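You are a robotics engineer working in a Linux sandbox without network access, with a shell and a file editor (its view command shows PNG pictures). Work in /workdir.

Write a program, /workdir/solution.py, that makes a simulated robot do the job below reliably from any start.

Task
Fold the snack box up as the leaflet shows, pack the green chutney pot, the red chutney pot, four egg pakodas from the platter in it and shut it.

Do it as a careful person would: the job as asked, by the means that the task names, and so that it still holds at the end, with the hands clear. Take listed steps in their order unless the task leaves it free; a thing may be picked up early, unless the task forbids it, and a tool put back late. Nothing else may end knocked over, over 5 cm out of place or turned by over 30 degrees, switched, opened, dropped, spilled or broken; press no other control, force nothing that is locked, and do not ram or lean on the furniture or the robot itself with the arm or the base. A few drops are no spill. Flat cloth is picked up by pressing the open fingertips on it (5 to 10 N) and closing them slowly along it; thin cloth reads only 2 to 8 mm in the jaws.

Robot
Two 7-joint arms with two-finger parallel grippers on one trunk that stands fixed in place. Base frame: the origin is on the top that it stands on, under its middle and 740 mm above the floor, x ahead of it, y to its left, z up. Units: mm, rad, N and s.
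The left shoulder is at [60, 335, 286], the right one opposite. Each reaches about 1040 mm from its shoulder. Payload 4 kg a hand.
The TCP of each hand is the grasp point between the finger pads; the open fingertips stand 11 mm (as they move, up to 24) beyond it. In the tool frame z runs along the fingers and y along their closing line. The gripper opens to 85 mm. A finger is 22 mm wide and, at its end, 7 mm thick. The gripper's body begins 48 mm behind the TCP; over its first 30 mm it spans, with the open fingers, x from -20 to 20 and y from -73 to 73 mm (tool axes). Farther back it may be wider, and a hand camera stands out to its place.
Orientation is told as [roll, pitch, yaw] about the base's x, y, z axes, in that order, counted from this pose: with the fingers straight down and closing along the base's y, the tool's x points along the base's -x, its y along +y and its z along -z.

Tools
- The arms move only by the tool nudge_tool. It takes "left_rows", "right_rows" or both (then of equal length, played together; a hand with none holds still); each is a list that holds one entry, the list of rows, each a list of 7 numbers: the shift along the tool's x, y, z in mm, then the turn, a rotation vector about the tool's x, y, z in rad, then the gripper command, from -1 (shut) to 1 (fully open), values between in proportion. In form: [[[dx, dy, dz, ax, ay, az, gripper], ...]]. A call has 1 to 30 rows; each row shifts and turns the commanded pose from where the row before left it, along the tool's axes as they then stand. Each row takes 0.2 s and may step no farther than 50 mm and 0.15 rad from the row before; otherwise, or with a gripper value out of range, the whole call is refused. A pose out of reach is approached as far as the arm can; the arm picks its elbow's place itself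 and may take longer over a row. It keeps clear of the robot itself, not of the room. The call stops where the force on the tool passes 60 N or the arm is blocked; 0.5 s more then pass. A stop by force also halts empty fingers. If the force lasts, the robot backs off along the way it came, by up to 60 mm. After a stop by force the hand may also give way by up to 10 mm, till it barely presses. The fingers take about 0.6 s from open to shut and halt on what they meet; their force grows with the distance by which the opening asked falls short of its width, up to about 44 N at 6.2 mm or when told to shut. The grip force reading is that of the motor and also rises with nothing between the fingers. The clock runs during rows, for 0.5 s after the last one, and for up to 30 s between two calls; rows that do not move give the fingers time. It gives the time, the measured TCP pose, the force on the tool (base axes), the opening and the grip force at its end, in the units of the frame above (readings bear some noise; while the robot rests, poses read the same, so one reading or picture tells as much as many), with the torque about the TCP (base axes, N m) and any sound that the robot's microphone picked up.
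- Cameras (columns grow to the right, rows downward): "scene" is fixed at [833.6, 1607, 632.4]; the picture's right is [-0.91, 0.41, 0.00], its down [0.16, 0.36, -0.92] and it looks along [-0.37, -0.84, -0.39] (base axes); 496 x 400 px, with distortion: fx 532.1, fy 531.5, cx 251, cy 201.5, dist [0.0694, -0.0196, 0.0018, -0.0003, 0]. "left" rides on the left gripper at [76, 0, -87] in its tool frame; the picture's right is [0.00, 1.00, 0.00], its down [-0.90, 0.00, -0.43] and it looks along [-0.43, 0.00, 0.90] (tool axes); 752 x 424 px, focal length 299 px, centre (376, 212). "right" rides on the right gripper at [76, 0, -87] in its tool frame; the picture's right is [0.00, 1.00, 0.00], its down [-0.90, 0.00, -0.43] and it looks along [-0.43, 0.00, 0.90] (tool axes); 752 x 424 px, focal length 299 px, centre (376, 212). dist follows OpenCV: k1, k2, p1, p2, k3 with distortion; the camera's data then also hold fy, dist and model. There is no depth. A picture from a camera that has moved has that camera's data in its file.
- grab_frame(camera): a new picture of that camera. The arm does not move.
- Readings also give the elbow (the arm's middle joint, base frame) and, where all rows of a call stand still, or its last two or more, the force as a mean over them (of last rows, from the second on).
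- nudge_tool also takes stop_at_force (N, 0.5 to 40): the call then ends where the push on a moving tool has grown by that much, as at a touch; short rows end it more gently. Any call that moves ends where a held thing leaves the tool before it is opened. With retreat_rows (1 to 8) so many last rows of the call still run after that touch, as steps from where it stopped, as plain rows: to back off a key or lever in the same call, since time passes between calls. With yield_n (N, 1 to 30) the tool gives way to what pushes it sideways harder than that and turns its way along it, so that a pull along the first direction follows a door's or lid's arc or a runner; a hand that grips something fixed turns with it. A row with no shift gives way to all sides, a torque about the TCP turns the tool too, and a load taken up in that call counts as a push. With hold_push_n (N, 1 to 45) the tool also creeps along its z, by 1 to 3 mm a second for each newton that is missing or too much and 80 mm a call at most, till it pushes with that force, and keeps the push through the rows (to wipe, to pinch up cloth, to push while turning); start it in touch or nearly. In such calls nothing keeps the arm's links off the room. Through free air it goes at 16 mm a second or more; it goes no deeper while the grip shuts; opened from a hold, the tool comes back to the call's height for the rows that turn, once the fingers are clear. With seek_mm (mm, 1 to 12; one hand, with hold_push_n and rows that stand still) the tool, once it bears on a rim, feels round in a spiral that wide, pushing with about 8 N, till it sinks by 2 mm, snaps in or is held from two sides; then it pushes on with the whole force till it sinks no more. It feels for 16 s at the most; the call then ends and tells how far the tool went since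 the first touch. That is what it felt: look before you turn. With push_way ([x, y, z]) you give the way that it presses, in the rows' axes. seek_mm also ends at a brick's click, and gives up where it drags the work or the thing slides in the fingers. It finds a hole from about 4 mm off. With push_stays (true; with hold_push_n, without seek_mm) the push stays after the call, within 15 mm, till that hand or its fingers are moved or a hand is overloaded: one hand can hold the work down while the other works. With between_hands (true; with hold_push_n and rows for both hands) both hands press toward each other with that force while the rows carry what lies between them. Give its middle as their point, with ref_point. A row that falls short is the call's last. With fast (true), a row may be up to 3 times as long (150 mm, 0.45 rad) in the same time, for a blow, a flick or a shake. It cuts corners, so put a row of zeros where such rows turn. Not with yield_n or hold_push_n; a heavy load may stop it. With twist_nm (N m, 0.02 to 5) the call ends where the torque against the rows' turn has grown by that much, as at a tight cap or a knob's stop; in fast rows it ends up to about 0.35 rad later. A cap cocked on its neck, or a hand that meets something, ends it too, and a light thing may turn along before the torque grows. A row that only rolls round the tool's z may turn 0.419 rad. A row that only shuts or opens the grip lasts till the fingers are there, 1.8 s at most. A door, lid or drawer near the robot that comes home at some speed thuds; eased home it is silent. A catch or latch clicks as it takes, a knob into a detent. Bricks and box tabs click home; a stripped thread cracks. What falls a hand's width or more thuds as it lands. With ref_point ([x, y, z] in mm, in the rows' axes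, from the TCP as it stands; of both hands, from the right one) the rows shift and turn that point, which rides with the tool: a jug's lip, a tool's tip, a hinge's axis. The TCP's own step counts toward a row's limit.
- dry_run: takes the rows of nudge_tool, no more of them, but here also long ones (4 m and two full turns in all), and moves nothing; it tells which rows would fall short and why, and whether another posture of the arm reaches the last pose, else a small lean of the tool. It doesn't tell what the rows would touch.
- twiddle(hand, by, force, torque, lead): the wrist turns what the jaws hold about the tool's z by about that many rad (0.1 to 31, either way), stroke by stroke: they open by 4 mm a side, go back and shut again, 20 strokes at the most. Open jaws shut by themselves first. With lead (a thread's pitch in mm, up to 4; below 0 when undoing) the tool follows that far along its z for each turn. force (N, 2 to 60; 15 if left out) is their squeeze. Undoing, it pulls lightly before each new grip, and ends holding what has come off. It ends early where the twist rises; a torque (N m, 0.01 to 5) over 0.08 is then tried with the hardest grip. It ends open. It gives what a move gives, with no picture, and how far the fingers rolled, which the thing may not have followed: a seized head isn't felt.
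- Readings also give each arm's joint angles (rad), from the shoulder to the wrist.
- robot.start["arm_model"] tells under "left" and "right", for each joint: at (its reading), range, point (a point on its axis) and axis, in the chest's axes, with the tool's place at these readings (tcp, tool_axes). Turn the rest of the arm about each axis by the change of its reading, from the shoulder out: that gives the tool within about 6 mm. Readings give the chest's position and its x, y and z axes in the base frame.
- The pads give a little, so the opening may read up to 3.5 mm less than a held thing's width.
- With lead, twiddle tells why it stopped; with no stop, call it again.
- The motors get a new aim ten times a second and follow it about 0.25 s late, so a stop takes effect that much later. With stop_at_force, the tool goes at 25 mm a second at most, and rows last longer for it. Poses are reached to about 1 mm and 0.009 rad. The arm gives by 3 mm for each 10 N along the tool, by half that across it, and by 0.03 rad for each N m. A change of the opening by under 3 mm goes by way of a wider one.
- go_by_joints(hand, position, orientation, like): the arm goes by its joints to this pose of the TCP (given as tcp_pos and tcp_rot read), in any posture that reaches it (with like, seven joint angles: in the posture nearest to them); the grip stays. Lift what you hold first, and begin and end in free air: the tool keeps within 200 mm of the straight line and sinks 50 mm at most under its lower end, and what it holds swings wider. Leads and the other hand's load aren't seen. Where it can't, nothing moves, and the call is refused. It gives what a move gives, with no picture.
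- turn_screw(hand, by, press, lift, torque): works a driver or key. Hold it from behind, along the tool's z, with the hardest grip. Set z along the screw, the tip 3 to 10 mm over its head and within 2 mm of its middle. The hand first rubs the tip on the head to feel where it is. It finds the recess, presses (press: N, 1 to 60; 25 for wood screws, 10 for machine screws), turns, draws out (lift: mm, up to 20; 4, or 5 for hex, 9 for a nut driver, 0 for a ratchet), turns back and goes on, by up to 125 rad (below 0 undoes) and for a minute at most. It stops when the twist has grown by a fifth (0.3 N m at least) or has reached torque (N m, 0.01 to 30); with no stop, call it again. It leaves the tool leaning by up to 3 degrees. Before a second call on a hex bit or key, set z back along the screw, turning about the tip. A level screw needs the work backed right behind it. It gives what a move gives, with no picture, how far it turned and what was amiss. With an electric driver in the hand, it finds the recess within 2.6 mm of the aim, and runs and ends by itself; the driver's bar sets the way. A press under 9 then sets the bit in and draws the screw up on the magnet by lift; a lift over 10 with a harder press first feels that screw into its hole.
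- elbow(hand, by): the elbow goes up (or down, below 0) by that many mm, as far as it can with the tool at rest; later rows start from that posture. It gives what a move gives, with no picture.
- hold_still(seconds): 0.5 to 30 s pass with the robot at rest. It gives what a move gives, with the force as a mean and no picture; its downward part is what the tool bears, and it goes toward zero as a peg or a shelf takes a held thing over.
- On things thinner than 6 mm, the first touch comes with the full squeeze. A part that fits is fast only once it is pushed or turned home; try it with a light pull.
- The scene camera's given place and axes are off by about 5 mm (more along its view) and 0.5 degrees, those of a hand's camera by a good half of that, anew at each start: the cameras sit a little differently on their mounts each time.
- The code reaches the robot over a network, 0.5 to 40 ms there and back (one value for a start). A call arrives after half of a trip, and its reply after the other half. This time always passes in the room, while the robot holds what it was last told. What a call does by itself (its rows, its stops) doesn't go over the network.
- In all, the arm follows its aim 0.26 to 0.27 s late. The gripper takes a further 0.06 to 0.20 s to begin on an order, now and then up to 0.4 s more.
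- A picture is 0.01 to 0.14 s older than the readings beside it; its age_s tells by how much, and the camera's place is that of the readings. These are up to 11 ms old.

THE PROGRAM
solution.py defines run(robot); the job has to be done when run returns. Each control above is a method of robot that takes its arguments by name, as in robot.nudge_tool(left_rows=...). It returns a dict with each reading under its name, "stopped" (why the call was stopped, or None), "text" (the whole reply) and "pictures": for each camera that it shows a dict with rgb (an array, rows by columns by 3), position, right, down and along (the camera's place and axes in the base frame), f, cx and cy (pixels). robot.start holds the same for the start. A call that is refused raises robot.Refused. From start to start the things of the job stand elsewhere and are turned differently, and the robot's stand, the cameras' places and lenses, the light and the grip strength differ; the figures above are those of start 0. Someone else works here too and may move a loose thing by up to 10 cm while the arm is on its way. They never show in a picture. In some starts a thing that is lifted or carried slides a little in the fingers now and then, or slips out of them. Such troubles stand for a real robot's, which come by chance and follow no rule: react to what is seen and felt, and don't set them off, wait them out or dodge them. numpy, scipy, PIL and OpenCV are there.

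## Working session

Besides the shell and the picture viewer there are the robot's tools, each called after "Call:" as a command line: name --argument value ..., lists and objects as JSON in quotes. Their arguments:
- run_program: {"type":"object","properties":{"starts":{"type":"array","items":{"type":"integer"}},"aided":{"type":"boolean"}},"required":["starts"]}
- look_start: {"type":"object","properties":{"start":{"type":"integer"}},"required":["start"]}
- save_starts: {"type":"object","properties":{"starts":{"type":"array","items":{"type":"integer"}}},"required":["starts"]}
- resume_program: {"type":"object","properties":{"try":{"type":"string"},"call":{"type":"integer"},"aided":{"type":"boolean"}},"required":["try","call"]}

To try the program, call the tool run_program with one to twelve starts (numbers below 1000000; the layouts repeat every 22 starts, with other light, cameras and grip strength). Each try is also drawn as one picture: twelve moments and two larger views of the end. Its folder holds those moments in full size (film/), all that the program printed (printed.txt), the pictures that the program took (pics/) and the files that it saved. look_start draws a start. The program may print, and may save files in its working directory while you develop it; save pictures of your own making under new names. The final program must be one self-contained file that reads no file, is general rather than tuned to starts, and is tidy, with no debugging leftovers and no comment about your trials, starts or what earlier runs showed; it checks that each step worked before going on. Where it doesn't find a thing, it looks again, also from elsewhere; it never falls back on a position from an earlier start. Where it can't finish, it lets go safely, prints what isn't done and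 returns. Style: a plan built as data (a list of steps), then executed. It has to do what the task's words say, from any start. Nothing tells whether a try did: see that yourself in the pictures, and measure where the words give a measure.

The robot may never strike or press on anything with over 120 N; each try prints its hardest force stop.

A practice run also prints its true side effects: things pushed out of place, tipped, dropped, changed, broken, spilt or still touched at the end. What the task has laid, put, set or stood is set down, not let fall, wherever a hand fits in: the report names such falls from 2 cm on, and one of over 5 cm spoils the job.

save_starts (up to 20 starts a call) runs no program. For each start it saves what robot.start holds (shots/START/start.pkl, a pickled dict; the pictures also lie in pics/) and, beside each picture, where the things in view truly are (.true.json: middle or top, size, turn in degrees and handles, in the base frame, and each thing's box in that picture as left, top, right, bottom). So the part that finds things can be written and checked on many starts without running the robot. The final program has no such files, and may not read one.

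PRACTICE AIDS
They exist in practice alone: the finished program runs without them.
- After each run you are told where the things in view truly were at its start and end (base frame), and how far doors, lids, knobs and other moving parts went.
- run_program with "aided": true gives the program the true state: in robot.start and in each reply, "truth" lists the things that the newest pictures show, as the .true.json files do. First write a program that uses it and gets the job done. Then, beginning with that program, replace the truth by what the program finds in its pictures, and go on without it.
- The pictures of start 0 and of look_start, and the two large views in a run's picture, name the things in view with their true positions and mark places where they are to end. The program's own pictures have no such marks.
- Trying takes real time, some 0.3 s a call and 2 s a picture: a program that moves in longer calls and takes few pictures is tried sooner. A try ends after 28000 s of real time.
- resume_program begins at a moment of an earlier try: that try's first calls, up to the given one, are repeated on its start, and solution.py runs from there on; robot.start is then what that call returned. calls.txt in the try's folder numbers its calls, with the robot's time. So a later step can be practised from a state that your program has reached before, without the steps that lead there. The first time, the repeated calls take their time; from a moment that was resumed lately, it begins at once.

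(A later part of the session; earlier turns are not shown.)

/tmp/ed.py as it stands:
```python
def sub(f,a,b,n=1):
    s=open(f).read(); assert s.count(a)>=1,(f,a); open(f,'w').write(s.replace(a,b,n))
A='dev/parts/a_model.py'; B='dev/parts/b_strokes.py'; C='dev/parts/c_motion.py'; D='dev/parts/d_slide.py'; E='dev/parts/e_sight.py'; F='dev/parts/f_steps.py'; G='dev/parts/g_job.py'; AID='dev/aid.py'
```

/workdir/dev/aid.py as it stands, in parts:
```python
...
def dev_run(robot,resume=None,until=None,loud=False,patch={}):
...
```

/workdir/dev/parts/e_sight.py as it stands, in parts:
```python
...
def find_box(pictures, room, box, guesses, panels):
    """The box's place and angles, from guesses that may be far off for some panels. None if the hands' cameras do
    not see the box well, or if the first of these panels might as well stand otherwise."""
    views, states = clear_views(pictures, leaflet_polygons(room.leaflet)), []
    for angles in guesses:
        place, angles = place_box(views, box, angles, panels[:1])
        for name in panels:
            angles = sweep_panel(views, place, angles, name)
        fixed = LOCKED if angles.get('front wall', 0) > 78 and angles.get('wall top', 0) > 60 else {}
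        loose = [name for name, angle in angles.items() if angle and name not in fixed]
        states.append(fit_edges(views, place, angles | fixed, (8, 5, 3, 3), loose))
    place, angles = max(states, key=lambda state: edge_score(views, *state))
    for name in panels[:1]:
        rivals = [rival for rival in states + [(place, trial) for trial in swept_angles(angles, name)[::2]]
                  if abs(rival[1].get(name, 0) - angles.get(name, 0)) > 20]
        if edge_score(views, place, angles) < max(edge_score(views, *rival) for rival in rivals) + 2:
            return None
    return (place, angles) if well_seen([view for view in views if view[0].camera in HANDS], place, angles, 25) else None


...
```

```bash
cd /workdir; cat dev/parts/f_steps.py dev/aid.py
```

```text
# ---------------------------------------------------------------- the steps

FRONT_EARS = {'left front ear', 'right front ear'}
SLOTS = np.array([(u, v, CARD) for u in (-53, -3, 46) for v in (-34, 34)])     # where the food is set


def underlay(*names):
    """Points that must lie on the table for work on these panels."""
    outlines = [PANELS[name].outline for name in names]
    return np.vstack([outline.mean(0) + 0.7 * (outline - outline.mean(0)) for outline in outlines])


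def swept(name, states):
    return np.vstack([card_points(angles, family(name)) for angles in states])


def flap_stroke(name, corners, states, held, force, places, **more):
    work = flap_choices(name, corners, places).clear_of(states, family(name) | FRONT_EARS)
    return Stroke(work, holding_choices(held).clear_of(states), force, np.cross(PANELS[name].out, UP),
                  sweep=swept(name, states[:1]), support=underlay(held, name), **more)


def fold_stroke(name, angles, until, dwell):
    held = 'lid' if PANELS[name].parent == 'lid' else 'floor'
    places = (-20, 0, 20) if held == 'lid' else (-50, -25, 0, 25, 50)
    states = [angles, {**angles, name: 90}, {**angles, name: min(until, 150)}]
    start = angles.get(name, 0)
    corners = folding_corners(PANELS[name].width, start, min(until + (6 if start > 30 else 0), 165))
    return flap_stroke(name, corners, states, held, 38, places, peak=-5, dwell=dwell)


def ear_stroke(name, angles):
    states = [{**angles, name: angle} for angle in (angles.get(name, 0), 20, 90)]
    work = ear_choices(name, angles, 142, 84 if 'front' in name else 90).clear_of(states, {name, PANELS[name].parent})
    return Stroke(work, holding_choices().clear_of(states), 20, peak=-6, dwell=8, sweep=swept(name, states))


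def front_stroke(name, angles):
    states = [angles, {**angles, name: 90}]
    return flap_stroke(name, front_corners(), states, 'floor', 35, (-40, -20, 0, 20, 40), peak=-6, dwell=8)


def lock_stroke(name, angles):
    front = family(name) | FRONT_EARS
    return Stroke(roll_choices().clear_of([angles], front), locking_choices().clear_of([angles], front), 25)


def raise_stroke(name, angles):
    states = [{**angles, name: wall, 'lid': lid} for wall, lid in ((0, 0), (45, -5), (90, -10))]
    return Stroke(raising_choices(), holding_choices().clear_of(states), 25, peak=-7, dwell=8,
                  sweep=swept(name, states))


def shut_stroke(name, angles):
    """A lid that an earlier attempt has left half shut needs no leading up, and the box no holding."""
    leading = angles[name] < 35
    moments = LEAVING if leading else [(angles[name] - 14, 175, 90)]
    lower = np.clip(0.18 * (50 - angles['lid flap']), -2, 5)    # brings the flap's edge to the same height
    moments = moments + [(lid + lower, u, z) for lid, u, z in TUCKING[:2]] + TUCKING[2:]
    work = shutting_choices(moments, leading)
    states = [{**angles, 'back wall': wall, name: 0} for wall in (20, 50)] if leading else [angles]
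    return Stroke(work, tucking_choices(moments, len(work.openings)), 20 * leading, dwell=8,
                  peak=-len(LIFT_OFF), handover=-len(moments) - len(LIFT_OFF), sweep=swept(name, states))


@dataclass
class Fold:
    """A step of the folding. It has worked if its panel then stands at the angle low or more."""
    title: str
    panel: str
    maker: object           # (panel, angles) -> Stroke
    action: str             # the method of Job that plays the stroke
    low: float
    usual: float
    others: dict = field(default_factory=dict)      # the angles at which it usually leaves other panels
    also: tuple = ()        # other panels that may end at any angle
    mishaps: tuple = ()     # angles at which the panels may stand if it works only in part

    def after(self, angles):
        return {**angles, **self.others, self.panel: self.usual}

    def outcomes(self, angles):
        return [self.after(angles), angles, *({**angles, **mishap} for mishap in self.mishaps)]

    def watched(self):
        return [self.panel, *self.also]

    def done(self, angles):
        return angles.get(self.panel, 0) >= self.low


@dataclass
class Pack:
    """A piece of food to be set in the box."""
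    title: str
    kind: str
    slot: int

    def after(self, angles):
        return angles


def side_wall(side):
    ears = {f'{side} {end} ear': -44 for end in ('front', 'back')}
    return Fold(f'raise the {side} wall', f'{side} wall', partial(fold_stroke, until=163, dwell=8), 'perform',
                84, 96, ears, tuple(ears))


def ear(side, end):
    return Fold(f'turn the {side} {end} ear in', f'{side} {end} ear', ear_stroke, 'perform', 50, 80,
                {f'{side} wall': 89})


def wing(side):
    return Fold(f'crease the {side} wing', f'{side} wing', partial(fold_stroke, until=150, dwell=8), 'perform',
                84, 88)


# The steps of one entry may be done in any order.
PLAN = [
    [side_wall('left'), side_wall('right')],
    [ear('left', 'front'), ear('right', 'front')],
    [Fold('crease the inner wall', 'inner wall', partial(fold_stroke, until=160, dwell=0), 'perform', 66, 81)],
    [Fold('raise the front wall', 'front wall', front_stroke, 'perform', 40, 54)],
    [Fold('roll the inner wall down till its tabs click', 'front wall', lock_stroke, 'lock', 82, 90,
          LOCKED | {'left wall': 89, 'right wall': 89}, mishaps=({'front wall': 53, 'wall top': 45, 'inner wall': 74},))],
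    [ear('left', 'back'), ear('right', 'back')],
    [wing('left'), wing('right'),
     Fold("crease the lid's flap", 'lid flap', partial(fold_stroke, until=100, dwell=4), 'perform', 42, 54)],
    [Fold('raise the back wall', 'back wall', raise_stroke, 'perform', 18, 33, {'lid': -3})],
    [Pack('pack the green chutney pot', 'green', 0)],
    [Pack('pack the red chutney pot', 'red', 1)],
    *([Pack(f'pack egg pakoda {count} of 4', 'pakoda', 1 + count)] for count in (1, 2, 3, 4)),
    [Fold('shut the lid with its flaps inside', 'lid', shut_stroke, 'shut', 86, 91,
          {'back wall': 90, 'lid flap': 90, 'left back ear': 90, 'right back ear': 90}, ('lid flap',),
          tuple({'back wall': 88, 'lid': lid, 'lid flap': flap} for lid, flap in ((40, 45), (55, 0), (72, 0))))],
]
exec(open('/workdir/dev/lib.py').read())
T0=time.time(); import traceback
def pname(n): return n[10:].replace('side','wall').replace('lid wing','wing').replace('lid front flap','lid flap')
class Spy:
    """logs calls"""
    def __init__(s,robot):
        s.r=robot; s.start=robot.start; s.Refused=robot.Refused; s.job=None; s.n=0; s.truth={}; s.seen=[]; s.tag=''; s.loud=False; s.clock=0
    def absorb(s,r):
        t=r.get('truth') or []; s.seen=t['things'] if isinstance(t,dict) else t
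        for x in s.seen: s.truth[x['name']]=x
    def __getattr__(s,k):
        f=getattr(s.r,k)
        def g(**kw):
            r=f(**kw); s.n+=1; j=s.job; s.clock=r.get('clock',s.clock)
            if k=='grab_frame':
                s.absorb(r); p=dict(r['pictures'][kw['camera']]); p['rgb']=cv2.imencode('.png',p['rgb'])[1]
                pickle.dump(dict(shot=p,camera=kw['camera'],truth=s.seen,all=dict(s.truth),tag=s.tag or ' '.join(f.name for f in traceback.extract_stack() if f.name in('glance','inspect','pack','look_for','calibrate','recover')),reading={a:b for a,b in {**j.arms.reading,**r}.items() if a not in('pictures','truth','arm_model')},
                    box=j.box,angles=dict(j.angles),packed=list(j.packed),mounts=dict(j.eyes.mounts),room=None if j.room is None else (j.room.leaflet,j.room.platter,j.room.table)),open(f"p{s.n:03d}_{kw['camera']}.pkl",'wb'))
            else:
                odd=[l[:140] for l in r['text'].split('\n') if l and not l.startswith(('stops so','left_','right_','clock','chest','left joints','right joints','stopped'))]
                o=f"#{s.n} t{r['clock']:.0f} {k[:4]}{len((kw.get('left_rows') or kw.get('right_rows') or [[]])[0])}"
                B=j.box if j is not None and j.box is not None else np.eye(4)
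                for h in HANDS:
                    if h+'_rows' in kw or kw.get('hand')==h or k=='hold_still' or (j and h in j.arms.pressing):
                        R=Rotation.from_euler('xyz',r[h+'_tcp_rot']).as_matrix()@DOWN_POSE
                        tp=carry(np.linalg.inv(B),(np.array(r[h+'_tcp_pos'])+R[:,2]*fingertip(r[h+'_opening']))[None])[0]
                        F=B[:3,:3].T@r[h+'_ft_force']
                        o+=f" | {h[0].upper()} {tp[0]:.0f},{tp[1]:.0f},{tp[2]:.0f} F{F[0]:.0f},{F[1]:.0f},{F[2]:.0f} w{r[h+'_opening']:.0f} g{r[h+'_finger_force']:.0f} de{np.linalg.norm(arm_spheres(h,posture_for(h,pose(r[h+'_tcp_pos'],R))[0])[2]-r[h+'_elbow']):.0f}"
                o=' '.join([o,(r['stopped'] or '')[:110],*odd]); log(o)
                pickle.dump({'n':s.n,**{a:b for a,b in r.items() if a not in('pictures','truth')}},open('log.pkl','ab'))
                if s.loud or r['stopped'] and 'left the tool' not in r['stopped'] and 'stop_at_force' not in kw: print(o)
            return r
        return g
def log(o): open('log.txt','a').write(o+'\n')
def true_angles(things): return {pname(x['name']):x['now'] for x in things if 'now' in x}
def true_box(seen,all_):
    """box pose from hinge pivots"""
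    b=next((x for x in seen if x['name']=='snack box'),None)
    if b is None: return None
    M=tpose(b,-90); A=[np.zeros(2)]; Bp=[b['centre'][:2]]; F=panel_frames(true_angles(all_.values()))
    for x in seen:
        n=pname(x['name'])
        if n in('left wall','right wall','front wall','back wall','lid','lid flap','inner wall') and 'pivot' in x:
            A.append(carry(F[n],PANELS[n].hinge[None])[0,:2]); Bp.append(x['pivot'][:2])
    A=np.array(A); Bp=np.array(Bp,float)
    if len(A)>2 and np.abs(carry(M,np.c_[A,0*A[:,0]])[:,:2]-Bp).max()<8:
        a=A-A.mean(0); c=Bp-Bp.mean(0); h=np.degrees(np.arctan2((a[:,0]*c[:,1]-a[:,1]*c[:,0]).sum(),(a*c).sum()))
        M=flat_pose(*(Bp.mean(0)-turn(UP,h)[:2,:2]@A.mean(0)),h)
    return M
def short(n): return {'left wing':'lwg','right wing':'rwg'}.get(n) or ''.join(w[0] for w in n.split())
KIND={'green chutney pot':'green','red chutney pot':'red','egg pakoda':'pakoda'}
def true_food(seen): return [(KIND[x['name']],np.array([*x['centre'][:2],x['foot_top_z'][0]],float)) for x in seen if x['name'] in KIND]
def keep(j):
    a=j.arms; e=j.eyes
    pickle.dump(dict(box=j.box,angles=j.angles,packed=j.packed,room=(j.room.leaflet,j.room.platter,j.room.table),todo=[[t.title for t in g] for g in j.todo],opening=a.opening,swivel=dict(ELBOW_SWIVEL),truth=j.robot.truth,
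        eyes={k:v for k,v in vars(e).items() if k in('mounts','kinds')}),open(f'state_{j.robot.n}.pkl','wb'))
def restore(j,run,call):
    st=pickle.load(open(f'/workdir/runs/{run}/state_{call}.pkl','rb')); by={t.title:t for g in PLAN for t in g}
    j.box,j.angles,j.packed,j.room=st['box'],st['angles'],st['packed'],Room(*st['room']); j.todo=[[by[t] for t in g] for g in st['todo']]
    j.arms.opening=st['opening']; ELBOW_SWIVEL.update(st['swivel']); j.robot.truth=st['truth']; j.robot.n+=call; vars(j.eyes).update(st['eyes'])
    j.get_ready=lambda:None; j.arms.mind_elbow('left'); j.arms.mind_elbow('right')
def dev_run(robot,resume=None,until=None,loud=False,patch={}):
    global Job
    spy=Spy(robot); spy.loud=loud
    if resume: spy.start=spy.hold_still(seconds=0.5)
    Base=Job
    class DevJob(Base):
        def __init__(j,r):
            Base.__init__(j,r); j.robot=r; spy.job=j; j.told={}; j.line=[]
            if resume: restore(j,*resume)
        def report(j,what):
            a=true_angles(spy.truth.values()); new={k:v for k,v in j.angles.items() if abs(v-j.told.get(k,0))>5}; ch=' '.join(f'{short(k)}{v:.0f}'+(f'/{a[k]:.0f}' if abs(v-a.get(k,v))>4 else '') for k,v in new.items())
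            j.told.update(new); b=true_box(spy.seen,spy.truth)
            o=f"@{spy.n} {what}: {ch}"+(f" e{displacement(b,j.box):.0f}" if b is not None and displacement(b,j.box)>3 else ''); log(o+f' t{spy.clock:.0f} [{time.time()-T0:.0f}s]'); j.line.append(o); keep(j)
        def tick_off(j,step):
            Base.tick_off(j,step); j.report(short(getattr(step,'panel','pack')))
            if until and step.title.startswith(until): raise Trouble('dev stop')
        def get_ready(j):
            Base.get_ready(j); T=spy.truth; j.report('cal '+' '.join(f"{np.linalg.norm(getattr(j.room,a)[:2,3]-T[n]['centre'][:2]):.0f}" for a,n in(('leaflet','snack box leaflet'),('platter','platter')) if n in T))
        def move_box(j): Base.move_box(j); j.report('move '+','.join(str(round(x)) for x in flat_place(j.box)))
        def recover(j,step):
            r=Base.recover(j,step); j.report('recover'); return r
    for k,v in patch.items(): setattr(DevJob,k,v)
    Job=DevJob
    try: final_run(spy)
    finally: print(' | '.join(spy.job.line),f'[t{spy.clock:.0f}, {time.time()-T0:.0f}s]')
final_run=run
def load(f):
    d=pickle.load(open(f,'rb')); d['shot']['rgb']=cv2.imdecode(d['shot']['rgb'],1); return d

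def peek(j,tag,cam='scene'):
    j.robot.tag='peek'; j.robot.grab_frame(camera=cam); j.robot.tag=''; a=true_angles(j.robot.seen); b=true_box(j.robot.seen,j.robot.truth)
    ch=' '.join(f'{short(k)}{v:.0f}' for k,v in a.items() if abs(v-j.told.get(k,0))>1.5); j.told.update({k:v for k,v in a.items() if abs(v-j.told.get(k,0))>1.5})
    d=flat_place(np.linalg.inv(j.box)@b) if b is not None else [0,0,0]
    o=f'  ~{tag}: {ch}'+(f' d{d[0]:.0f},{d[1]:.0f},{d[2]:.1f}' if np.abs(d).max()>1 else ''); log(o)
    if j.robot.loud: print(o)
```

```bash
cd /workdir; python - <<'E'
exec(open('/tmp/ed.py').read())
sub(E,"if angles.get('front wall', 0) > 78 and angles.get('wall top', 0) > 60 else {}","if angles.get('front wall', 0) > 78 else {}")
E
cat > solution.py <<'E'
exec(open('/workdir/dev/aid.py').read())
def run(robot): dev_run(robot)
E
```

```text
(no output)
```

Call:
run_program --starts '[2,5,7,9,11,14]' --aided true

```text
start 2: the program ran to its end; ended at 1103 s after 638 calls; force stops 1, the hardest at 70 N; side effects: none; picture: runs/071_start2/film.png
truly, at the start (base frame, mm): snack box middle [239.0, 388.0, 2.0], turned 148.0 degrees; green chutney pot middle [627.0, 566.0, 26.0], turned -151.0 degrees; snack box inside top [238.0, 387.0, 3.0], turned 148.0 degrees; red chutney pot middle [558.0, 528.0, 26.0], turned -151.0 degrees; egg pakoda middle [549.0, 705.0, 25.0], turned 29.0 degrees; egg pakoda middle [481.0, 667.0, 25.0], turned 99.0 degrees; egg pakoda middle [518.0, 601.0, 25.0], turned -121.0 degrees; egg pakoda middle [586.0, 639.0, 25.0], turned 169.0 degrees; snack box left front ear middle [397.0, 428.0, 2.0], turned to -0.0 degrees (shut 90.0, open 0.0); snack box wall top middle [317.0, 514.0, 2.0], turned to -0.0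 degrees (shut 90.0, open 0.0); snack box front wall middle [301.0, 489.0, 2.0], turned to -0.0 degrees (shut 90.0, open 0.0); snack box inner wall middle [333.0, 539.0, 2.0], turned to -0.0 degrees (shut 90.0, open 0.0); snack box left side middle [335.0, 328.0, 2.0], turned to 0.0 degrees (shut 90.0, open 0.0); snack box leaflet middle [450.0, 170.0, 133.0], turned -122.0 degrees; platter middle [555.0, 615.0, 6.0], turned -151.0 degrees; snack box right front ear middle [205.0, 548.0, 2.0], turned to -0.0 degrees (shut 90.0, open 0.0)
truly, at the end (base frame, mm): snack box middle [301.0, 476.0, 2.0], turned -4.0 degrees; green chutney pot middle [271.0, 525.0, 17.0], turned -54.0 degrees; snack box inside top [301.0, 478.0, 3.0], turned -4.0 degrees; red chutney pot middle [342.0, 515.0, 17.0], turned -85.0 degrees; egg pakoda middle [269.0, 476.0, 16.0], turned -3.0 degrees; egg pakoda middle [338.0, 475.0, 16.0], turned 86.0 degrees; egg pakoda middle [266.0, 432.0, 16.0], turned 81.0 degrees; egg pakoda middle [331.0, 428.0, 16.0], turned -66.0 degrees; snack box leaflet middle [450.0, 170.0, 133.0], turned -122.0 degrees; snack box right side middle [387.0, 470.0, 28.0], turned to 89.9 degrees (shut 90.0, open 0.0); snack box wall top middle [295.0, 388.0, 56.0], turned to 74.3 degrees (shut 90.0, open 0.0); snack box right lid wing middle [394.0, 647.0, 101.0], turned to 90.6 degrees (shut 90.0, open 0.0); snack box right back ear middle [364.0, 563.0, 28.0], turned to 84.2 degrees (shut 90.0, open 0.0); snack box right front ear middle [352.0, 384.0, 28.0], turned to 89.6 degrees (shut 90.0, open 0.0); snack box inner wall middle [295.0, 392.0, 30.0], turned to 104.6 degrees (shut 90.0, open 0.0); snack box front wall middle [295.0, 385.0, 28.0], turned to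 89.7 degrees (shut 90.0, open 0.0)
truly, parts that move: snack box left front ear turns from 90 (shut) to 0 (open) degrees: -0 at the start, -70.6 to 149.8 on the way, 89.7 at the end; snack box wall top turns from 90 (shut) to 0 (open) degrees: -0 at the start, -0.2 to 81.3 on the way, 74.3 at the end; snack box front wall turns from 90 (shut) to 0 (open) degrees: -0 at the start, -0.1 to 95.4 on the way, 89.7 at the end; snack box inner wall turns from 90 (shut) to 0 (open) degrees: -0 at the start, -0 to 153.2 on the way, 104.6 at the end; snack box left side turns from 90 (shut) to 0 (open) degrees: 0 at the start, 0 to 158.5 on the way, 88.5 at the end; snack box right front ear turns from 90 (shut) to 0 (open) degrees: -0 at the start, -71.6 to 149.8 on the way, 89.6 at the end; snack box left lid wing turns from 90 (shut) to 0 (open) degrees: 0 at the start, 0 to 154.9 on the way, 92.4 at the end; snack box left back ear turns from 90 (shut) to 0 (open) degrees: 0 at the start, -70.5 to 134.5 on the way, 79.5 at the end
raise the left wall: the left wall stands at 1 degrees
raise the right wall: the right wall stands at 0 degrees
roll the inner wall down till its tabs click: the arm stopped: a pose is out of reach
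turn the left back ear in: the arm stopped: a pose is out of reach
turn the left back ear in: the arm stopped: a pose is out of reach
crease the left wing: the left wing stands at 82 degrees
#480 t882 nudg27 | L -99,-2,182 F-1,-1,7 w0 g32 de24 | R 96,-0,54 F2,-0,2 w0 g32 de46 stopped in row 20 (left hand): the force on the tool passed its limit at 70 N (the readings are from after the
shut the lid with its flaps inside: the arm stopped: stopped in row 20 (left hand): the force on the tool passed its limit at 70 N (the readings are from after the stop); the commanded pose is now the measured one
shut the lid with its flaps inside: the lid stands at 37 degrees
shut the lid with its flaps inside: the lid stands at 41 degrees
shut the lid with its flaps inside: the lid stands at 41 degrees
shut the lid with its flaps inside: the lid stands at 40 degrees
shut the lid with its flaps inside: the lid stands at 41 degrees
Stopped, since too many attempts have failed. Not done: shut the lid with its flaps inside
@16 cal 6:  | @27 move 261,439,60:  | @48 recover:  | @59 move 259,471,60:  | @82 recover:  | @100 rw: rw94 rfe-40 rbe-40 | @121 lw: lw95 lfe-40 lbe-38 | @137 rfe: rw87 rfe81 | @153 lfe: lw88 lfe82 | @169 iw: iw79 | @188 fw: lw83 fw55 | @202 move 226,231,-117: lfe88 | @228 recover: lw89 rfe90 iw95/99 fw90 wt85/80 | @228 fw:  | @239 move 270,309,-104:  | @255 rbe: rbe81 | @265 recover:  | @283 lbe: lbe73/-39 | @299 lf: lf55 e3 | @315 rwg: rwg90 | @337 recover: lwg82 | @351 lwg: lwg92/83 | @365 bw: lbe79/73 bw37/-0 | @377 move 305,476,-95: lf60/54 l8/35 | @393 p:  e6 | @408 p:  | @424 p:  e5 | @441 p:  | @457 p:  e3 | @473 p:  e5 | @486 recover: l57 bw25/13 | @517 recover: l39 bw17 | @548 recover:  | @579 recover:  | @610 recover:  [t1103, 1801s]

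start 5: the program ran to its end; ended at 722 s after 377 calls; force stops 0; side effects: none; picture: runs/071_start5/film.png
truly, at the start (base frame, mm): snack box middle [207.0, 420.0, 2.0], turned 121.0 degrees; green chutney pot middle [549.0, 566.0, 26.0], turned 59.0 degrees; snack box inside top [206.0, 419.0, 3.0], turned 121.0 degrees; red chutney pot middle [589.0, 633.0, 26.0], turned 59.0 degrees; egg pakoda middle [621.0, 523.0, 25.0], turned 19.0 degrees; egg pakoda middle [726.0, 550.0, 25.0], turned -51.0 degrees; egg pakoda middle [686.0, 483.0, 25.0], turned -121.0 degrees; egg pakoda middle [661.0, 589.0, 25.0], turned 89.0 degrees; snack box inner wall middle [359.0, 512.0, 2.0], turned to -0.0 degrees (shut 90.0, open 0.0); snack box wall top middle [333.0, 497.0, 2.0], turned to -0.0 degrees (shut 90.0, open 0.0); snack box front wall middle [308.0, 482.0, 2.0], turned to -0.0 degrees (shut 90.0, open 0.0); platter middle [636.0, 559.0, 6.0], turned 59.0 degrees; snack box right front ear middle [248.0, 578.0, 2.0], turned to -0.0 degrees (shut 90.0, open 0.0); snack box left front ear middle [366.0, 385.0, 2.0], turned to -0.0 degrees (shut 90.0, open 0.0); snack box right side middle [148.0, 516.0, 2.0], turned to 0.0 degrees (shut 90.0, open 0.0); snack box left side middle [266.0, 323.0, 2.0], turned to -0.0 degrees (shut 90.0, open 0.0)
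truly, at the end (base frame, mm): snack box middle [262.0, 312.0, 2.0], turned -18.0 degrees; green chutney pot middle [549.0, 566.0, 26.0], turned 59.0 degrees; snack box inside top [262.0, 314.0, 3.0], turned -18.0 degrees; red chutney pot middle [589.0, 633.0, 26.0], turned 59.0 degrees; egg pakoda middle [621.0, 523.0, 25.0], turned 19.0 degrees; egg pakoda middle [726.0, 550.0, 25.0], turned -51.0 degrees; egg pakoda middle [686.0, 483.0, 25.0], turned -121.0 degrees; egg pakoda middle [661.0, 589.0, 25.0], turned 89.0 degrees; snack box lid flap middle [362.0, 627.0, 19.0], turned to 53.5 degrees (shut 90.0, open 0.0); snack box right back ear middle [345.0, 383.0, 29.0], turned to 81.7 degrees (shut 90.0, open 0.0); snack box right side middle [345.0, 286.0, 28.0], turned to 88.8 degrees (shut 90.0, open 0.0); snack box wall top middle [235.0, 228.0, 55.0], turned to 80.5 degrees (shut 90.0, open 0.0); snack box left back ear middle [235.0, 423.0, 29.0], turned to 72.9 degrees (shut 90.0, open 0.0); snack box right front ear middle [290.0, 211.0, 29.0], turned to 89.6 degrees (shut 90.0, open 0.0); snack box back wall middle [298.0, 425.0, 2.0], turned to -0.6 degrees (shut 90.0, open 0.0); snack box inner wall middle [236.0, 232.0, 30.0], turned to 98.6 degrees (shut 90.0, open 0.0)
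truly, parts that move: snack box inner wall turns from 90 (shut) to 0 (open) degrees: -0 at the start, -0 to 152.3 on the way, 98.6 at the end; snack box wall top turns from 90 (shut) to 0 (open) degrees: -0 at the start, -0 to 82.6 on the way, 80.5 at the end; snack box front wall turns from 90 (shut) to 0 (open) degrees: -0 at the start, -0 to 94.8 on the way, 89.5 at the end; snack box right front ear turns from 90 (shut) to 0 (open) degrees: -0 at the start, -75.8 to 144.4 on the way, 89.6 at the end; snack box left front ear turns from 90 (shut) to 0 (open) degrees: -0 at the start, -76.2 to 148.3 on the way, 89.6 at the end; snack box right side turns from 90 (shut) to 0 (open) degrees: 0 at the start, 0 to 160.3 on the way, 88.8 at the end; snack box left side turns from 90 (shut) to 0 (open) degrees: -0 at the start, -0 to 160.4 on the way, 88.8 at the end; snack box left back ear turns from 90 (shut) to 0 (open) degrees: 0 at the start, -76.1 to 134.1 on the way, 72.9 at the end
#93 t212 nudg30 | L 101,-58,33 F-2,-2,-4 w3 g24 de189 | R -26,50,8 F3,6,22 w51 g4 de14 stopped in row 24 (right hand): the arm was blocked (forearm on the other arm); the commanded pose is now the  the left upper arm leant on something, up to 71 N hardest press of base, trunk or arm so far: 71 N
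turn the left front ear in: the arm stopped: stopped in row 24 (right hand): the arm was blocked (forearm on the other arm); the commanded pose is now the measured one
#97 t218 nudg3 | R -29,51,15 F1,0,1 w50 g0 de45 stopped in row 2 (left hand): the arm was blocked (arm near the other arm); the commanded pose is now the meas right hand out of reach, approached as far as the arm can: row 2 (row 2: the arm would meet the other arm; short by 29.0 mm and 0.0 rad) hardest press of base, trunk or arm so far: 71 N
turn the left front ear in: the arm stopped: stopped in row 2 (left hand): the arm was blocked (arm near the other arm); the commanded pose is now the measured one
turn the left back ear in: the arm stopped: a pose is out of reach
turn the left back ear in: the arm stopped: a pose is out of reach
turn the left back ear in: the arm stopped: a pose is out of reach
crease the right wing: the right wing stands at 1 degrees
crease the left wing: the holding hand finds nothing to press on
crease the right wing: the right wing stands at 0 degrees
crease the right wing: the right wing stands at 1 degrees
crease the right wing: the right wing stands at 0 degrees
crease the right wing: the right wing stands at 0 degrees
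Stopped, since too many attempts have failed. Not done: crease the left wing; crease the right wing; raise the back wall; pack the green chutney pot; pack the red chutney pot; pack egg pakoda 1 of 4; pack egg pakoda 2 of 4; pack egg pakoda 3 of 4; pack egg pakoda 4 of 4; shut the lid with its flaps inside
@19 cal 2:  | @40 lw: lw95 lfe-43 lbe-43 | @60 rw: rw95 rfe-42 rbe-42/0 | @70 move 311,422,8: lw88 | @86 rfe: rw88 rfe82 | @103 recover: lfe33 | @118 lfe: lfe82 | @133 iw: iw77 | @151 fw: fw54 | @174 fw: lfe90 rfe90 iw95 fw90 wt85 | @188 move 270,330,-107:  | @204 rbe: rbe82 | @214 recover:  | @220 recover:  | @237 lbe: lbe73/-44 | @255 lf: lf54/0 | @279 recover:  | @292 recover:  | @313 recover:  | @336 recover:  e3 | @356 recover:  [t722, 1202s]

start 7: the program ran to its end; ended at 854 s after 440 calls; force stops 0; side effects: none; picture: runs/071_start7/film.png
truly, at the start (base frame, mm): snack box middle [262.0, 332.0, 2.0], turned 128.0 degrees; green chutney pot middle [675.0, 574.0, 26.0], turned -59.0 degrees; snack box inside top [260.0, 331.0, 3.0], turned 128.0 degrees; red chutney pot middle [715.0, 507.0, 26.0], turned -59.0 degrees; egg pakoda middle [578.0, 425.0, 25.0], turned -169.0 degrees; egg pakoda middle [603.0, 531.0, 25.0], turned -99.0 degrees; egg pakoda middle [643.0, 464.0, 25.0], turned -29.0 degrees; egg pakoda middle [538.0, 492.0, 25.0], turned 121.0 degrees; snack box inner wall middle [401.0, 442.0, 2.0], turned to -0.0 degrees (shut 90.0, open 0.0); snack box wall top middle [378.0, 423.0, 2.0], turned to -0.0 degrees (shut 90.0, open 0.0); snack box front wall middle [355.0, 405.0, 2.0], turned to -0.0 degrees (shut 90.0, open 0.0); snack box right front ear middle [284.0, 493.0, 2.0], turned to -0.0 degrees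 (shut 90.0, open 0.0); snack box left front ear middle [424.0, 316.0, 2.0], turned to -0.0 degrees (shut 90.0, open 0.0); platter middle [628.0, 501.0, 6.0], turned -59.0 degrees; snack box right side middle [192.0, 421.0, 2.0], turned to 0.0 degrees (shut 90.0, open 0.0); snack box left side middle [331.0, 243.0, 2.0], turned to 0.0 degrees (shut 90.0, open 0.0)
truly, at the end (base frame, mm): snack box middle [210.0, 236.0, 2.0], turned -34.0 degrees; green chutney pot middle [675.0, 574.0, 26.0], turned -59.0 degrees; snack box inside top [211.0, 237.0, 3.0], turned -34.0 degrees; red chutney pot middle [715.0, 507.0, 26.0], turned -59.0 degrees; egg pakoda middle [578.0, 424.0, 25.0], turned -169.0 degrees; egg pakoda middle [603.0, 530.0, 25.0], turned -99.0 degrees; egg pakoda middle [643.0, 464.0, 25.0], turned -29.0 degrees; egg pakoda middle [538.0, 491.0, 25.0], turned 121.0 degrees; snack box right back ear middle [310.0, 281.0, 28.0], turned to 80.5 degrees (shut 90.0, open 0.0); snack box left back ear middle [213.0, 344.0, 29.0], turned to 82.4 degrees (shut 90.0, open 0.0); snack box right side middle [282.0, 188.0, 28.0], turned to 89.6 degrees (shut 90.0, open 0.0); snack box back wall middle [276.0, 334.0, 2.0], turned to -0.0 degrees (shut 90.0, open 0.0); snack box left side middle [138.0, 284.0, 28.0], turned to 88.9 degrees (shut 90.0, open 0.0); snack box wall top middle [161.0, 162.0, 55.0], turned to 81.4 degrees (shut 90.0, open 0.0); snack box lid flap middle [393.0, 510.0, 20.0], turned to 55.8 degrees (shut 90.0, open 0.0); snack box leaflet middle [377.0, 100.0, 133.0], turned -138.0 degrees
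truly, parts that move: snack box inner wall turns from 90 (shut) to 0 (open) degrees: -0 at the start, -0 to 151.9 on the way, 97.7 at the end; snack box wall top turns from 90 (shut) to 0 (open) degrees: -0 at the start, -0.1 to 83.8 on the way, 81.4 at the end; snack box front wall turns from 90 (shut) to 0 (open) degrees: -0 at the start, -0 to 95.1 on the way, 89.5 at the end; snack box right front ear turns from 90 (shut) to 0 (open) degrees: -0 at the start, -73 to 147.8 on the way, 89.6 at the end; snack box left front ear turns from 90 (shut) to 0 (open) degrees: -0 at the start, -75.7 to 150.7 on the way, 89.6 at the end; snack box right side turns from 90 (shut) to 0 (open) degrees: 0 at the start, 0 to 159.2 on the way, 89.6 at the end; snack box left side turns from 90 (shut) to 0 (open) degrees: 0 at the start, 0 to 160.1 on the way, 88.9 at the end; snack box left back ear turns from 90 (shut) to 0 (open) degrees: 0 at the start, -75.6 to 142.2 on the way, 82.4 at the end
move the box: the arm stopped: a pose is out of reach
move the box: the arm stopped: a pose is out of reach
crease the left wing: the left wing stands at 82 degrees
crease the right wing: the right wing stands at 0 degrees
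crease the right wing: the right wing stands at 1 degrees
crease the right wing: the right wing stands at 0 degrees
crease the right wing: the right wing stands at 0 degrees
crease the right wing: the right wing stands at 0 degrees
crease the right wing: the right wing stands at 0 degrees
Stopped, since too many attempts have failed. Not done: crease the right wing; raise the back wall; pack the green chutney pot; pack the red chutney pot; pack egg pakoda 1 of 4; pack egg pakoda 2 of 4; pack egg pakoda 3 of 4; pack egg pakoda 4 of 4; shut the lid with its flaps inside
@19 cal 2:  | @30 move 263,389,38:  | @51 lw: lw95 lfe-43/-0 lbe-41 | @62 move 301,449,49: lw90 | @78 rw: rw95 rfe-41 rbe-40 e3 | @96 rfe: rw88 rfe80 | @115 lfe: lfe82 | @126 move 283,335,30:  | @143 iw: iw79 | @161 fw: lw84 rw83 fw55 | @184 fw: lfe90 rw89 rfe90 iw95 fw90 wt85 | @190 recover:  | @209 recover:  | @221 move 398,396,16:  | @238 lbe: lbe82 | @255 rbe: rbe81/-40 | @268 move 219,256,-123:  | @285 lf: lf57/0 | @307 recover: lwg82 e3 | @321 lwg: lwg91 | @341 recover:  | @361 recover:  | @381 recover:  | @402 recover:  | @422 recover:  [t854, 1468s]

start 9: the program ran to its end; ended at 27 s after 7 calls; force stops 0; side effects: none; picture: runs/071_start9/film.png
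truly, at the start (base frame, mm): snack box middle [77.0, -162.0, 2.0], turned -175.0 degrees; green chutney pot middle [194.0, 191.0, 26.0], turned -99.0 degrees; snack box inside top [77.0, -164.0, 3.0], turned -175.0 degrees; red chutney pot middle [182.0, 113.0, 26.0], turned -99.0 degrees; egg pakoda middle [24.0, 137.0, 25.0], turned 151.0 degrees; egg pakoda middle [99.0, 126.0, 25.0], turned -69.0 degrees; egg pakoda middle [36.0, 214.0, 25.0], turned 81.0 degrees; egg pakoda middle [111.0, 203.0, 25.0], turned -139.0 degrees; snack box leaflet middle [404.0, -194.0, 133.0], turned -103.0 degrees; snack box left front ear middle [179.0, -35.0, 2.0], turned to -0.0 degrees (shut 90.0, open 0.0); platter middle [111.0, 164.0, 6.0], turned -99.0 degrees; snack box left side middle [189.0, -153.0, 2.0], turned to 0.0 degrees (shut 90.0, open 0.0); snack box inner wall middle [61.0, 15.0, 2.0], turned to -0.0 degrees (shut 90.0, open 0.0); snack box wall top middle [64.0, -15.0, 2.0], turned to -0.0 degrees (shut 90.0, open 0.0); snack box front wall middle [66.0, -44.0, 2.0], turned to -0.0 degrees (shut 90.0, open 0.0)
truly, at the end (base frame, mm): snack box middle [77.0, -162.0, 2.0], turned -175.0 degrees; green chutney pot middle [194.0, 191.0, 26.0], turned -99.0 degrees; snack box inside top [77.0, -164.0, 3.0], turned -175.0 degrees; red chutney pot middle [182.0, 113.0, 26.0], turned -99.0 degrees; egg pakoda middle [24.0, 137.0, 25.0], turned 151.0 degrees; egg pakoda middle [99.0, 126.0, 25.0], turned -69.0 degrees; egg pakoda middle [36.0, 214.0, 25.0], turned 81.0 degrees; egg pakoda middle [111.0, 203.0, 25.0], turned -139.0 degrees; snack box leaflet middle [404.0, -194.0, 133.0], turned -103.0 degrees; snack box left back ear middle [199.0, -270.0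, 2.0], turned to 0.0 degrees (shut 90.0, open 0.0); snack box left side middle [189.0, -153.0, 2.0], turned to 0.0 degrees (shut 90.0, open 0.0); snack box left lid wing middle [199.0, -387.0, 2.0], turned to 0.0 degrees (shut 90.0, open 0.0); snack box back wall middle [87.0, -280.0, 2.0], turned to -0.0 degrees (shut 90.0, open 0.0); snack box left front ear middle [179.0, -35.0, 2.0], turned to -0.0 degrees (shut 90.0, open 0.0); snack box lid middle [97.0, -393.0, 2.0], turned to 0.0 degrees (shut 90.0, open 0.0); snack box inner wall middle [61.0, 15.0, 2.0], turned to -0.0 degrees (shut 90.0, open 0.0)
truly, parts that move: snack box left front ear turns from 90 (shut) to 0 (open) degrees: -0 at the start, -0 to -0 on the way, -0 at the end; snack box left side turns from 90 (shut) to 0 (open) degrees: 0 at the start, 0 to 0 on the way, 0 at the end; snack box inner wall turns from 90 (shut) to 0 (open) degrees: -0 at the start, -0 to -0 on the way, -0 at the end; snack box wall top turns from 90 (shut) to 0 (open) degrees: -0 at the start, -0 to -0 on the way, -0 at the end; snack box front wall turns from 90 (shut) to 0 (open) degrees: -0 at the start, -0 to -0 on the way, -0 at the end; snack box right front ear turns from 90 (shut) to 0 (open) degrees: -0 at the start, -0 to -0 on the way, -0 at the end; snack box left back ear turns from 90 (shut) to 0 (open) degrees: 0 at the start, 0 to 0 on the way, 0 at the end; snack box left lid wing turns from 90 (shut) to 0 (open) degrees: 0 at the start, 0 to 0 on the way, 0 at the end
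Stopped, since the arm stopped: a pose is out of reach. Not done: raise the left wall; raise the right wall; turn the left front ear in; turn the right front ear in; crease the inner wall; raise the front wall; roll the inner wall down till its tabs click; turn the left back ear in; turn the right back ear in; crease the left wing; crease the right wing; crease the lid's flap; raise the back wall; pack the green chutney pot; pack the red chutney pot; pack egg pakoda 1 of 4; pack egg pakoda 2 of 4; pack egg pakoda 3 of 4; pack egg pakoda 4 of 4; shut the lid with its flaps inside
 [t27, 36s]

start 11: the program ran to its end; ended at 736 s after 402 calls; force stops 0; side effects: none; picture: runs/071_start11/film.png
truly, at the start (base frame, mm): snack box middle [233.0, 423.0, 2.0], turned 145.0 degrees; green chutney pot middle [483.0, 702.0, 26.0], turned 31.0 degrees; snack box inside top [232.0, 422.0, 3.0], turned 145.0 degrees; red chutney pot middle [549.0, 742.0, 26.0], turned 31.0 degrees; egg pakoda middle [593.0, 670.0, 25.0], turned 61.0 degrees; egg pakoda middle [526.0, 630.0, 25.0], turned -9.0 degrees; egg pakoda middle [632.0, 605.0, 25.0], turned -79.0 degrees; egg pakoda middle [566.0, 565.0, 25.0], turned -149.0 degrees; platter middle [557.0, 655.0, 6.0], turned 31.0 degrees; snack box inner wall middle [334.0, 570.0, 2.0], turned to -0.0 degrees (shut 90.0, open 0.0); snack box left front ear middle [392.0, 456.0, 2.0], turned to -0.0 degrees (shut 90.0, open 0.0); snack box wall top middle [317.0, 545.0, 2.0], turned to -0.0 degrees (shut 90.0, open 0.0); snack box front wall middle [300.0, 521.0, 2.0], turned to -0.0 degrees (shut 90.0, open 0.0); snack box right front ear middle [206.0, 584.0, 2.0], turned to -0.0 degrees (shut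 90.0, open 0.0); snack box left side middle [326.0, 359.0, 2.0], turned to 0.0 degrees (shut 90.0, open 0.0); snack box right side middle [139.0, 488.0, 2.0], turned to 0.0 degrees (shut 90.0, open 0.0)
truly, at the end (base frame, mm): snack box middle [244.0, 274.0, 2.0], turned -31.0 degrees; green chutney pot middle [483.0, 702.0, 26.0], turned 31.0 degrees; snack box inside top [245.0, 275.0, 3.0], turned -31.0 degrees; red chutney pot middle [549.0, 742.0, 26.0], turned 31.0 degrees; egg pakoda middle [593.0, 670.0, 25.0], turned 61.0 degrees; egg pakoda middle [526.0, 630.0, 25.0], turned -9.0 degrees; egg pakoda middle [632.0, 605.0, 25.0], turned -79.0 degrees; egg pakoda middle [566.0, 565.0, 25.0], turned -149.0 degrees; snack box wall top middle [199.0, 198.0, 55.0], turned to 80.4 degrees (shut 90.0, open 0.0); snack box inner wall middle [201.0, 201.0, 30.0], turned to 98.7 degrees (shut 90.0, open 0.0); snack box front wall middle [198.0, 195.0, 28.0], turned to 89.5 degrees (shut 90.0, open 0.0); snack box right front ear middle [249.0, 169.0, 28.0], turned to 89.6 degrees (shut 90.0, open 0.0); snack box right back ear middle [341.0, 324.0, 28.0], turned to 81.3 degrees (shut 90.0, open 0.0); snack box left front ear middle [150.0, 227.0, 29.0], turned to 89.6 degrees (shut 90.0, open 0.0); snack box right side middle [319.0, 230.0, 28.0], turned to 89.5 degrees (shut 90.0, open 0.0); snack box back wall middle [305.0, 376.0, 2.0], turned to -0.0 degrees (shut 90.0, open 0.0)
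truly, parts that move: snack box inner wall turns from 90 (shut) to 0 (open) degrees: -0 at the start, -0 to 153.2 on the way, 98.7 at the end; snack box left front ear turns from 90 (shut) to 0 (open) degrees: -0 at the start, -78.9 to 135.1 on the way, 89.6 at the end; snack box wall top turns from 90 (shut) to 0 (open) degrees: -0 at the start, -0 to 82.2 on the way, 80.4 at the end; snack box front wall turns from 90 (shut) to 0 (open) degrees: -0 at the start, -0 to 93.6 on the way, 89.5 at the end; snack box right front ear turns from 90 (shut) to 0 (open) degrees: -0 at the start, -78.4 to 142 on the way, 89.6 at the end; snack box left side turns from 90 (shut) to 0 (open) degrees: 0 at the start, 0 to 161.2 on the way, 88.7 at the end; snack box right side turns from 90 (shut) to 0 (open) degrees: 0 at the start, 0 to 161.2 on the way, 89.5 at the end; snack box left lid wing turns from 90 (shut) to 0 (open) degrees: 0 at the start, 0 to 0.7 on the way, 0.7 at the end
raise the left wall: the left wall stands at 3 degrees
turn the left front ear in: the arm stopped: a pose is out of reach
#136 t274 nudg30 | L 68,-61,35 F-1,-1,-4 w2 g33 de227 | R -54,-1,8 F12,6,40 w52 g8 de147 stopped in row 30 (right hand): the arm was blocked (hand on the other arm); the commanded pose is now the mea the left upper arm leant on something, up to 66 N hardest press of base, trunk or arm so far: 67 N
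turn the left front ear in: the arm stopped: stopped in row 30 (right hand): the arm was blocked (hand on the other arm); the commanded pose is now the measured one
#137 t275 nudg4 | L 70,-60,38 F1,1,-0 w34 g0 de224 | R -55,-1,8 F9,6,31 w52 g6 de141 stopped in row 1 (right hand): the arm was blocked (hand on the other arm); the commanded pose is now the meas the right wrist leant on something, up to 60 N hardest press of base, trunk or arm so far: 67 N
turn the left front ear in: the arm stopped: a pose is out of reach
crease the right wing: the right wing stands at 0 degrees
crease the right wing: the right wing stands at -0 degrees
crease the right wing: the right wing stands at 0 degrees
crease the right wing: the right wing stands at 0 degrees
crease the right wing: the right wing stands at 0 degrees
crease the right wing: the right wing stands at 1 degrees
Stopped, since too many attempts have failed. Not done: crease the left wing; crease the right wing; raise the back wall; pack the green chutney pot; pack the red chutney pot; pack egg pakoda 1 of 4; pack egg pakoda 2 of 4; pack egg pakoda 3 of 4; pack egg pakoda 4 of 4; shut the lid with its flaps inside
@17 cal 5:  | @26 move 236,401,52:  | @47 recover:  | @56 move 270,413,48:  | @74 lw: lw95 lfe-44 lbe-45 | @85 move 330,372,18: lw89 | @105 rw: rfe-44 rbe-43 rw95 | @121 rfe: rfe83 rw88 | @128 recover:  | @148 recover: lw84 lfe65 | @148 lfe:  | @164 iw: iw78 | @181 fw: fw54/0 | @202 fw: lfe90 rfe90 iw95 fw90 wt85 | @212 move 391,384,6:  | @228 lbe: lbe80 | @243 rbe: rbe82 | @256 move 251,280,-121:  | @272 lf: lf55/0 | @292 recover:  | @314 recover:  | @339 recover:  | @361 recover:  | @384 recover:  [t736, 1223s]

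start 14: the program ran to its end; ended at 841 s after 459 calls; force stops 0; side effects: none; picture: runs/071_start14/film.png
truly, at the start (base frame, mm): snack box middle [255.0, 401.0, 2.0], turned 140.0 degrees; green chutney pot middle [500.0, 635.0, 26.0], turned 48.0 degrees; snack box inside top [253.0, 400.0, 3.0], turned 140.0 degrees; red chutney pot middle [552.0, 693.0, 26.0], turned 48.0 degrees; egg pakoda middle [671.0, 586.0, 25.0], turned -62.0 degrees; egg pakoda middle [615.0, 637.0, 25.0], turned 78.0 degrees; egg pakoda middle [619.0, 528.0, 25.0], turned -132.0 degrees; egg pakoda middle [563.0, 579.0, 25.0], turned 8.0 degrees; snack box wall top middle [349.0, 515.0, 2.0], turned to -0.0 degrees (shut 90.0, open 0.0); snack box inner wall middle [368.0, 538.0, 2.0], turned to -0.0 degrees (shut 90.0, open 0.0); snack box front wall middle [330.0, 492.0, 2.0], turned to -0.0 degrees (shut 90.0, open 0.0); snack box left front ear middle [417.0, 419.0, 2.0], turned to -0.0 degrees (shut 90.0, open 0.0); snack box right front ear middle [243.0, 564.0, 2.0], turned to -0.0 degrees (shut 90.0, open 0.0); snack box left side middle [342.0, 329.0, 2.0], turned to 0.0 degrees (shut 90.0, open 0.0); snack box right side middle [168.0, 473.0, 2.0], turned to 0.0 degrees (shut 90.0, open 0.0); platter middle [584.0, 612.0, 6.0], turned 48.0 degrees
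truly, at the end (base frame, mm): snack box middle [251.0, 296.0, 2.0], turned -14.0 degrees; green chutney pot middle [500.0, 635.0, 26.0], turned 48.0 degrees; snack box inside top [252.0, 297.0, 3.0], turned -14.0 degrees; red chutney pot middle [552.0, 693.0, 26.0], turned 48.0 degrees; egg pakoda middle [671.0, 586.0, 25.0], turned -62.0 degrees; egg pakoda middle [615.0, 637.0, 25.0], turned 78.0 degrees; egg pakoda middle [619.0, 528.0, 25.0], turned -132.0 degrees; egg pakoda middle [563.0, 579.0, 25.0], turned 8.0 degrees; snack box left back ear middle [217.0, 404.0, 29.0], turned to 73.5 degrees (shut 90.0, open 0.0); snack box left side middle [167.0, 317.0, 28.0], turned to 88.7 degrees (shut 90.0, open 0.0); snack box wall top middle [230.0, 210.0, 55.0], turned to 79.0 degrees (shut 90.0, open 0.0); snack box right back ear middle [330.0, 371.0, 29.0], turned to 81.7 degrees (shut 90.0, open 0.0); snack box back wall middle [280.0, 410.0, 2.0], turned to -0.2 degrees (shut 90.0, open 0.0); snack box inner wall middle [231.0, 214.0, 30.0], turned to 100.1 degrees (shut 90.0, open 0.0); snack box right side middle [336.0, 275.0, 28.0], turned to 88.7 degrees (shut 90.0, open 0.0); snack box front wall middle [229.0, 207.0, 28.0], turned to 89.6 degrees (shut 90.0, open 0.0)
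truly, parts that move: snack box wall top turns from 90 (shut) to 0 (open) degrees: -0 at the start, -0 to 83.3 on the way, 79 at the end; snack box inner wall turns from 90 (shut) to 0 (open) degrees: -0 at the start, -0 to 151.7 on the way, 100.1 at the end; snack box front wall turns from 90 (shut) to 0 (open) degrees: -0 at the start, -0 to 95.2 on the way, 89.6 at the end; snack box left front ear turns from 90 (shut) to 0 (open) degrees: -0 at the start, -71.5 to 148.3 on the way, 89.8 at the end; snack box right front ear turns from 90 (shut) to 0 (open) degrees: -0 at the start, -74.3 to 149.4 on the way, 89.7 at the end; snack box left side turns from 90 (shut) to 0 (open) degrees: 0 at the start, 0 to 158.8 on the way, 88.7 at the end; snack box right side turns from 90 (shut) to 0 (open) degrees: 0 at the start, 0 to 159.7 on the way, 88.7 at the end; snack box left lid wing turns from 90 (shut) to 0 (open) degrees: 0 at the start, 0 to 147.3 on the way, 87.1 at the end
roll the inner wall down till its tabs click: the front wall stands at 53 degrees
crease the lid's flap: the holding hand finds nothing to press on
crease the left wing: the holding hand finds nothing to press on
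crease the left wing: the holding hand finds nothing to press on
crease the right wing: the right wing stands at 1 degrees
crease the right wing: the right wing stands at 1 degrees
crease the right wing: the right wing stands at 1 degrees
crease the right wing: the right wing stands at 2 degrees
crease the right wing: the right wing stands at 0 degrees
crease the right wing: the right wing stands at 1 degrees
Stopped, since too many attempts have failed. Not done: crease the right wing; raise the back wall; pack the green chutney pot; pack the red chutney pot; pack egg pakoda 1 of 4; pack egg pakoda 2 of 4; pack egg pakoda 3 of 4; pack egg pakoda 4 of 4; shut the lid with its flaps inside
@18 cal 2:  | @28 move 263,439,48:  | @44 rw: rw94 rfe-42 rbe-41 | @66 lw: lfe-41/0 lbe-39 lw93 e3 | @82 rfe: rw88 rfe83 | @98 lfe: lfe81 | @116 iw: lw87 iw81 | @134 fw: rw82/88 lw82 fw56 | @145 move 243,325,23: rfe89 lw89 | @178 recover: rw88 iw73/81 wt45/35 | @200 fw: lfe90 iw95 fw90 wt85 | @211 move 270,341,-102:  | @228 rbe: rbe83 | @246 lbe: lbe74 | @262 recover:  | @279 lf: lf50/0 | @292 recover:  | @305 recover:  e3 | @322 lwg: lwg86 | @345 recover:  | @368 recover:  | @393 recover:  e3 | @416 recover:  | @440 recover:  [t841, 1413s]
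```

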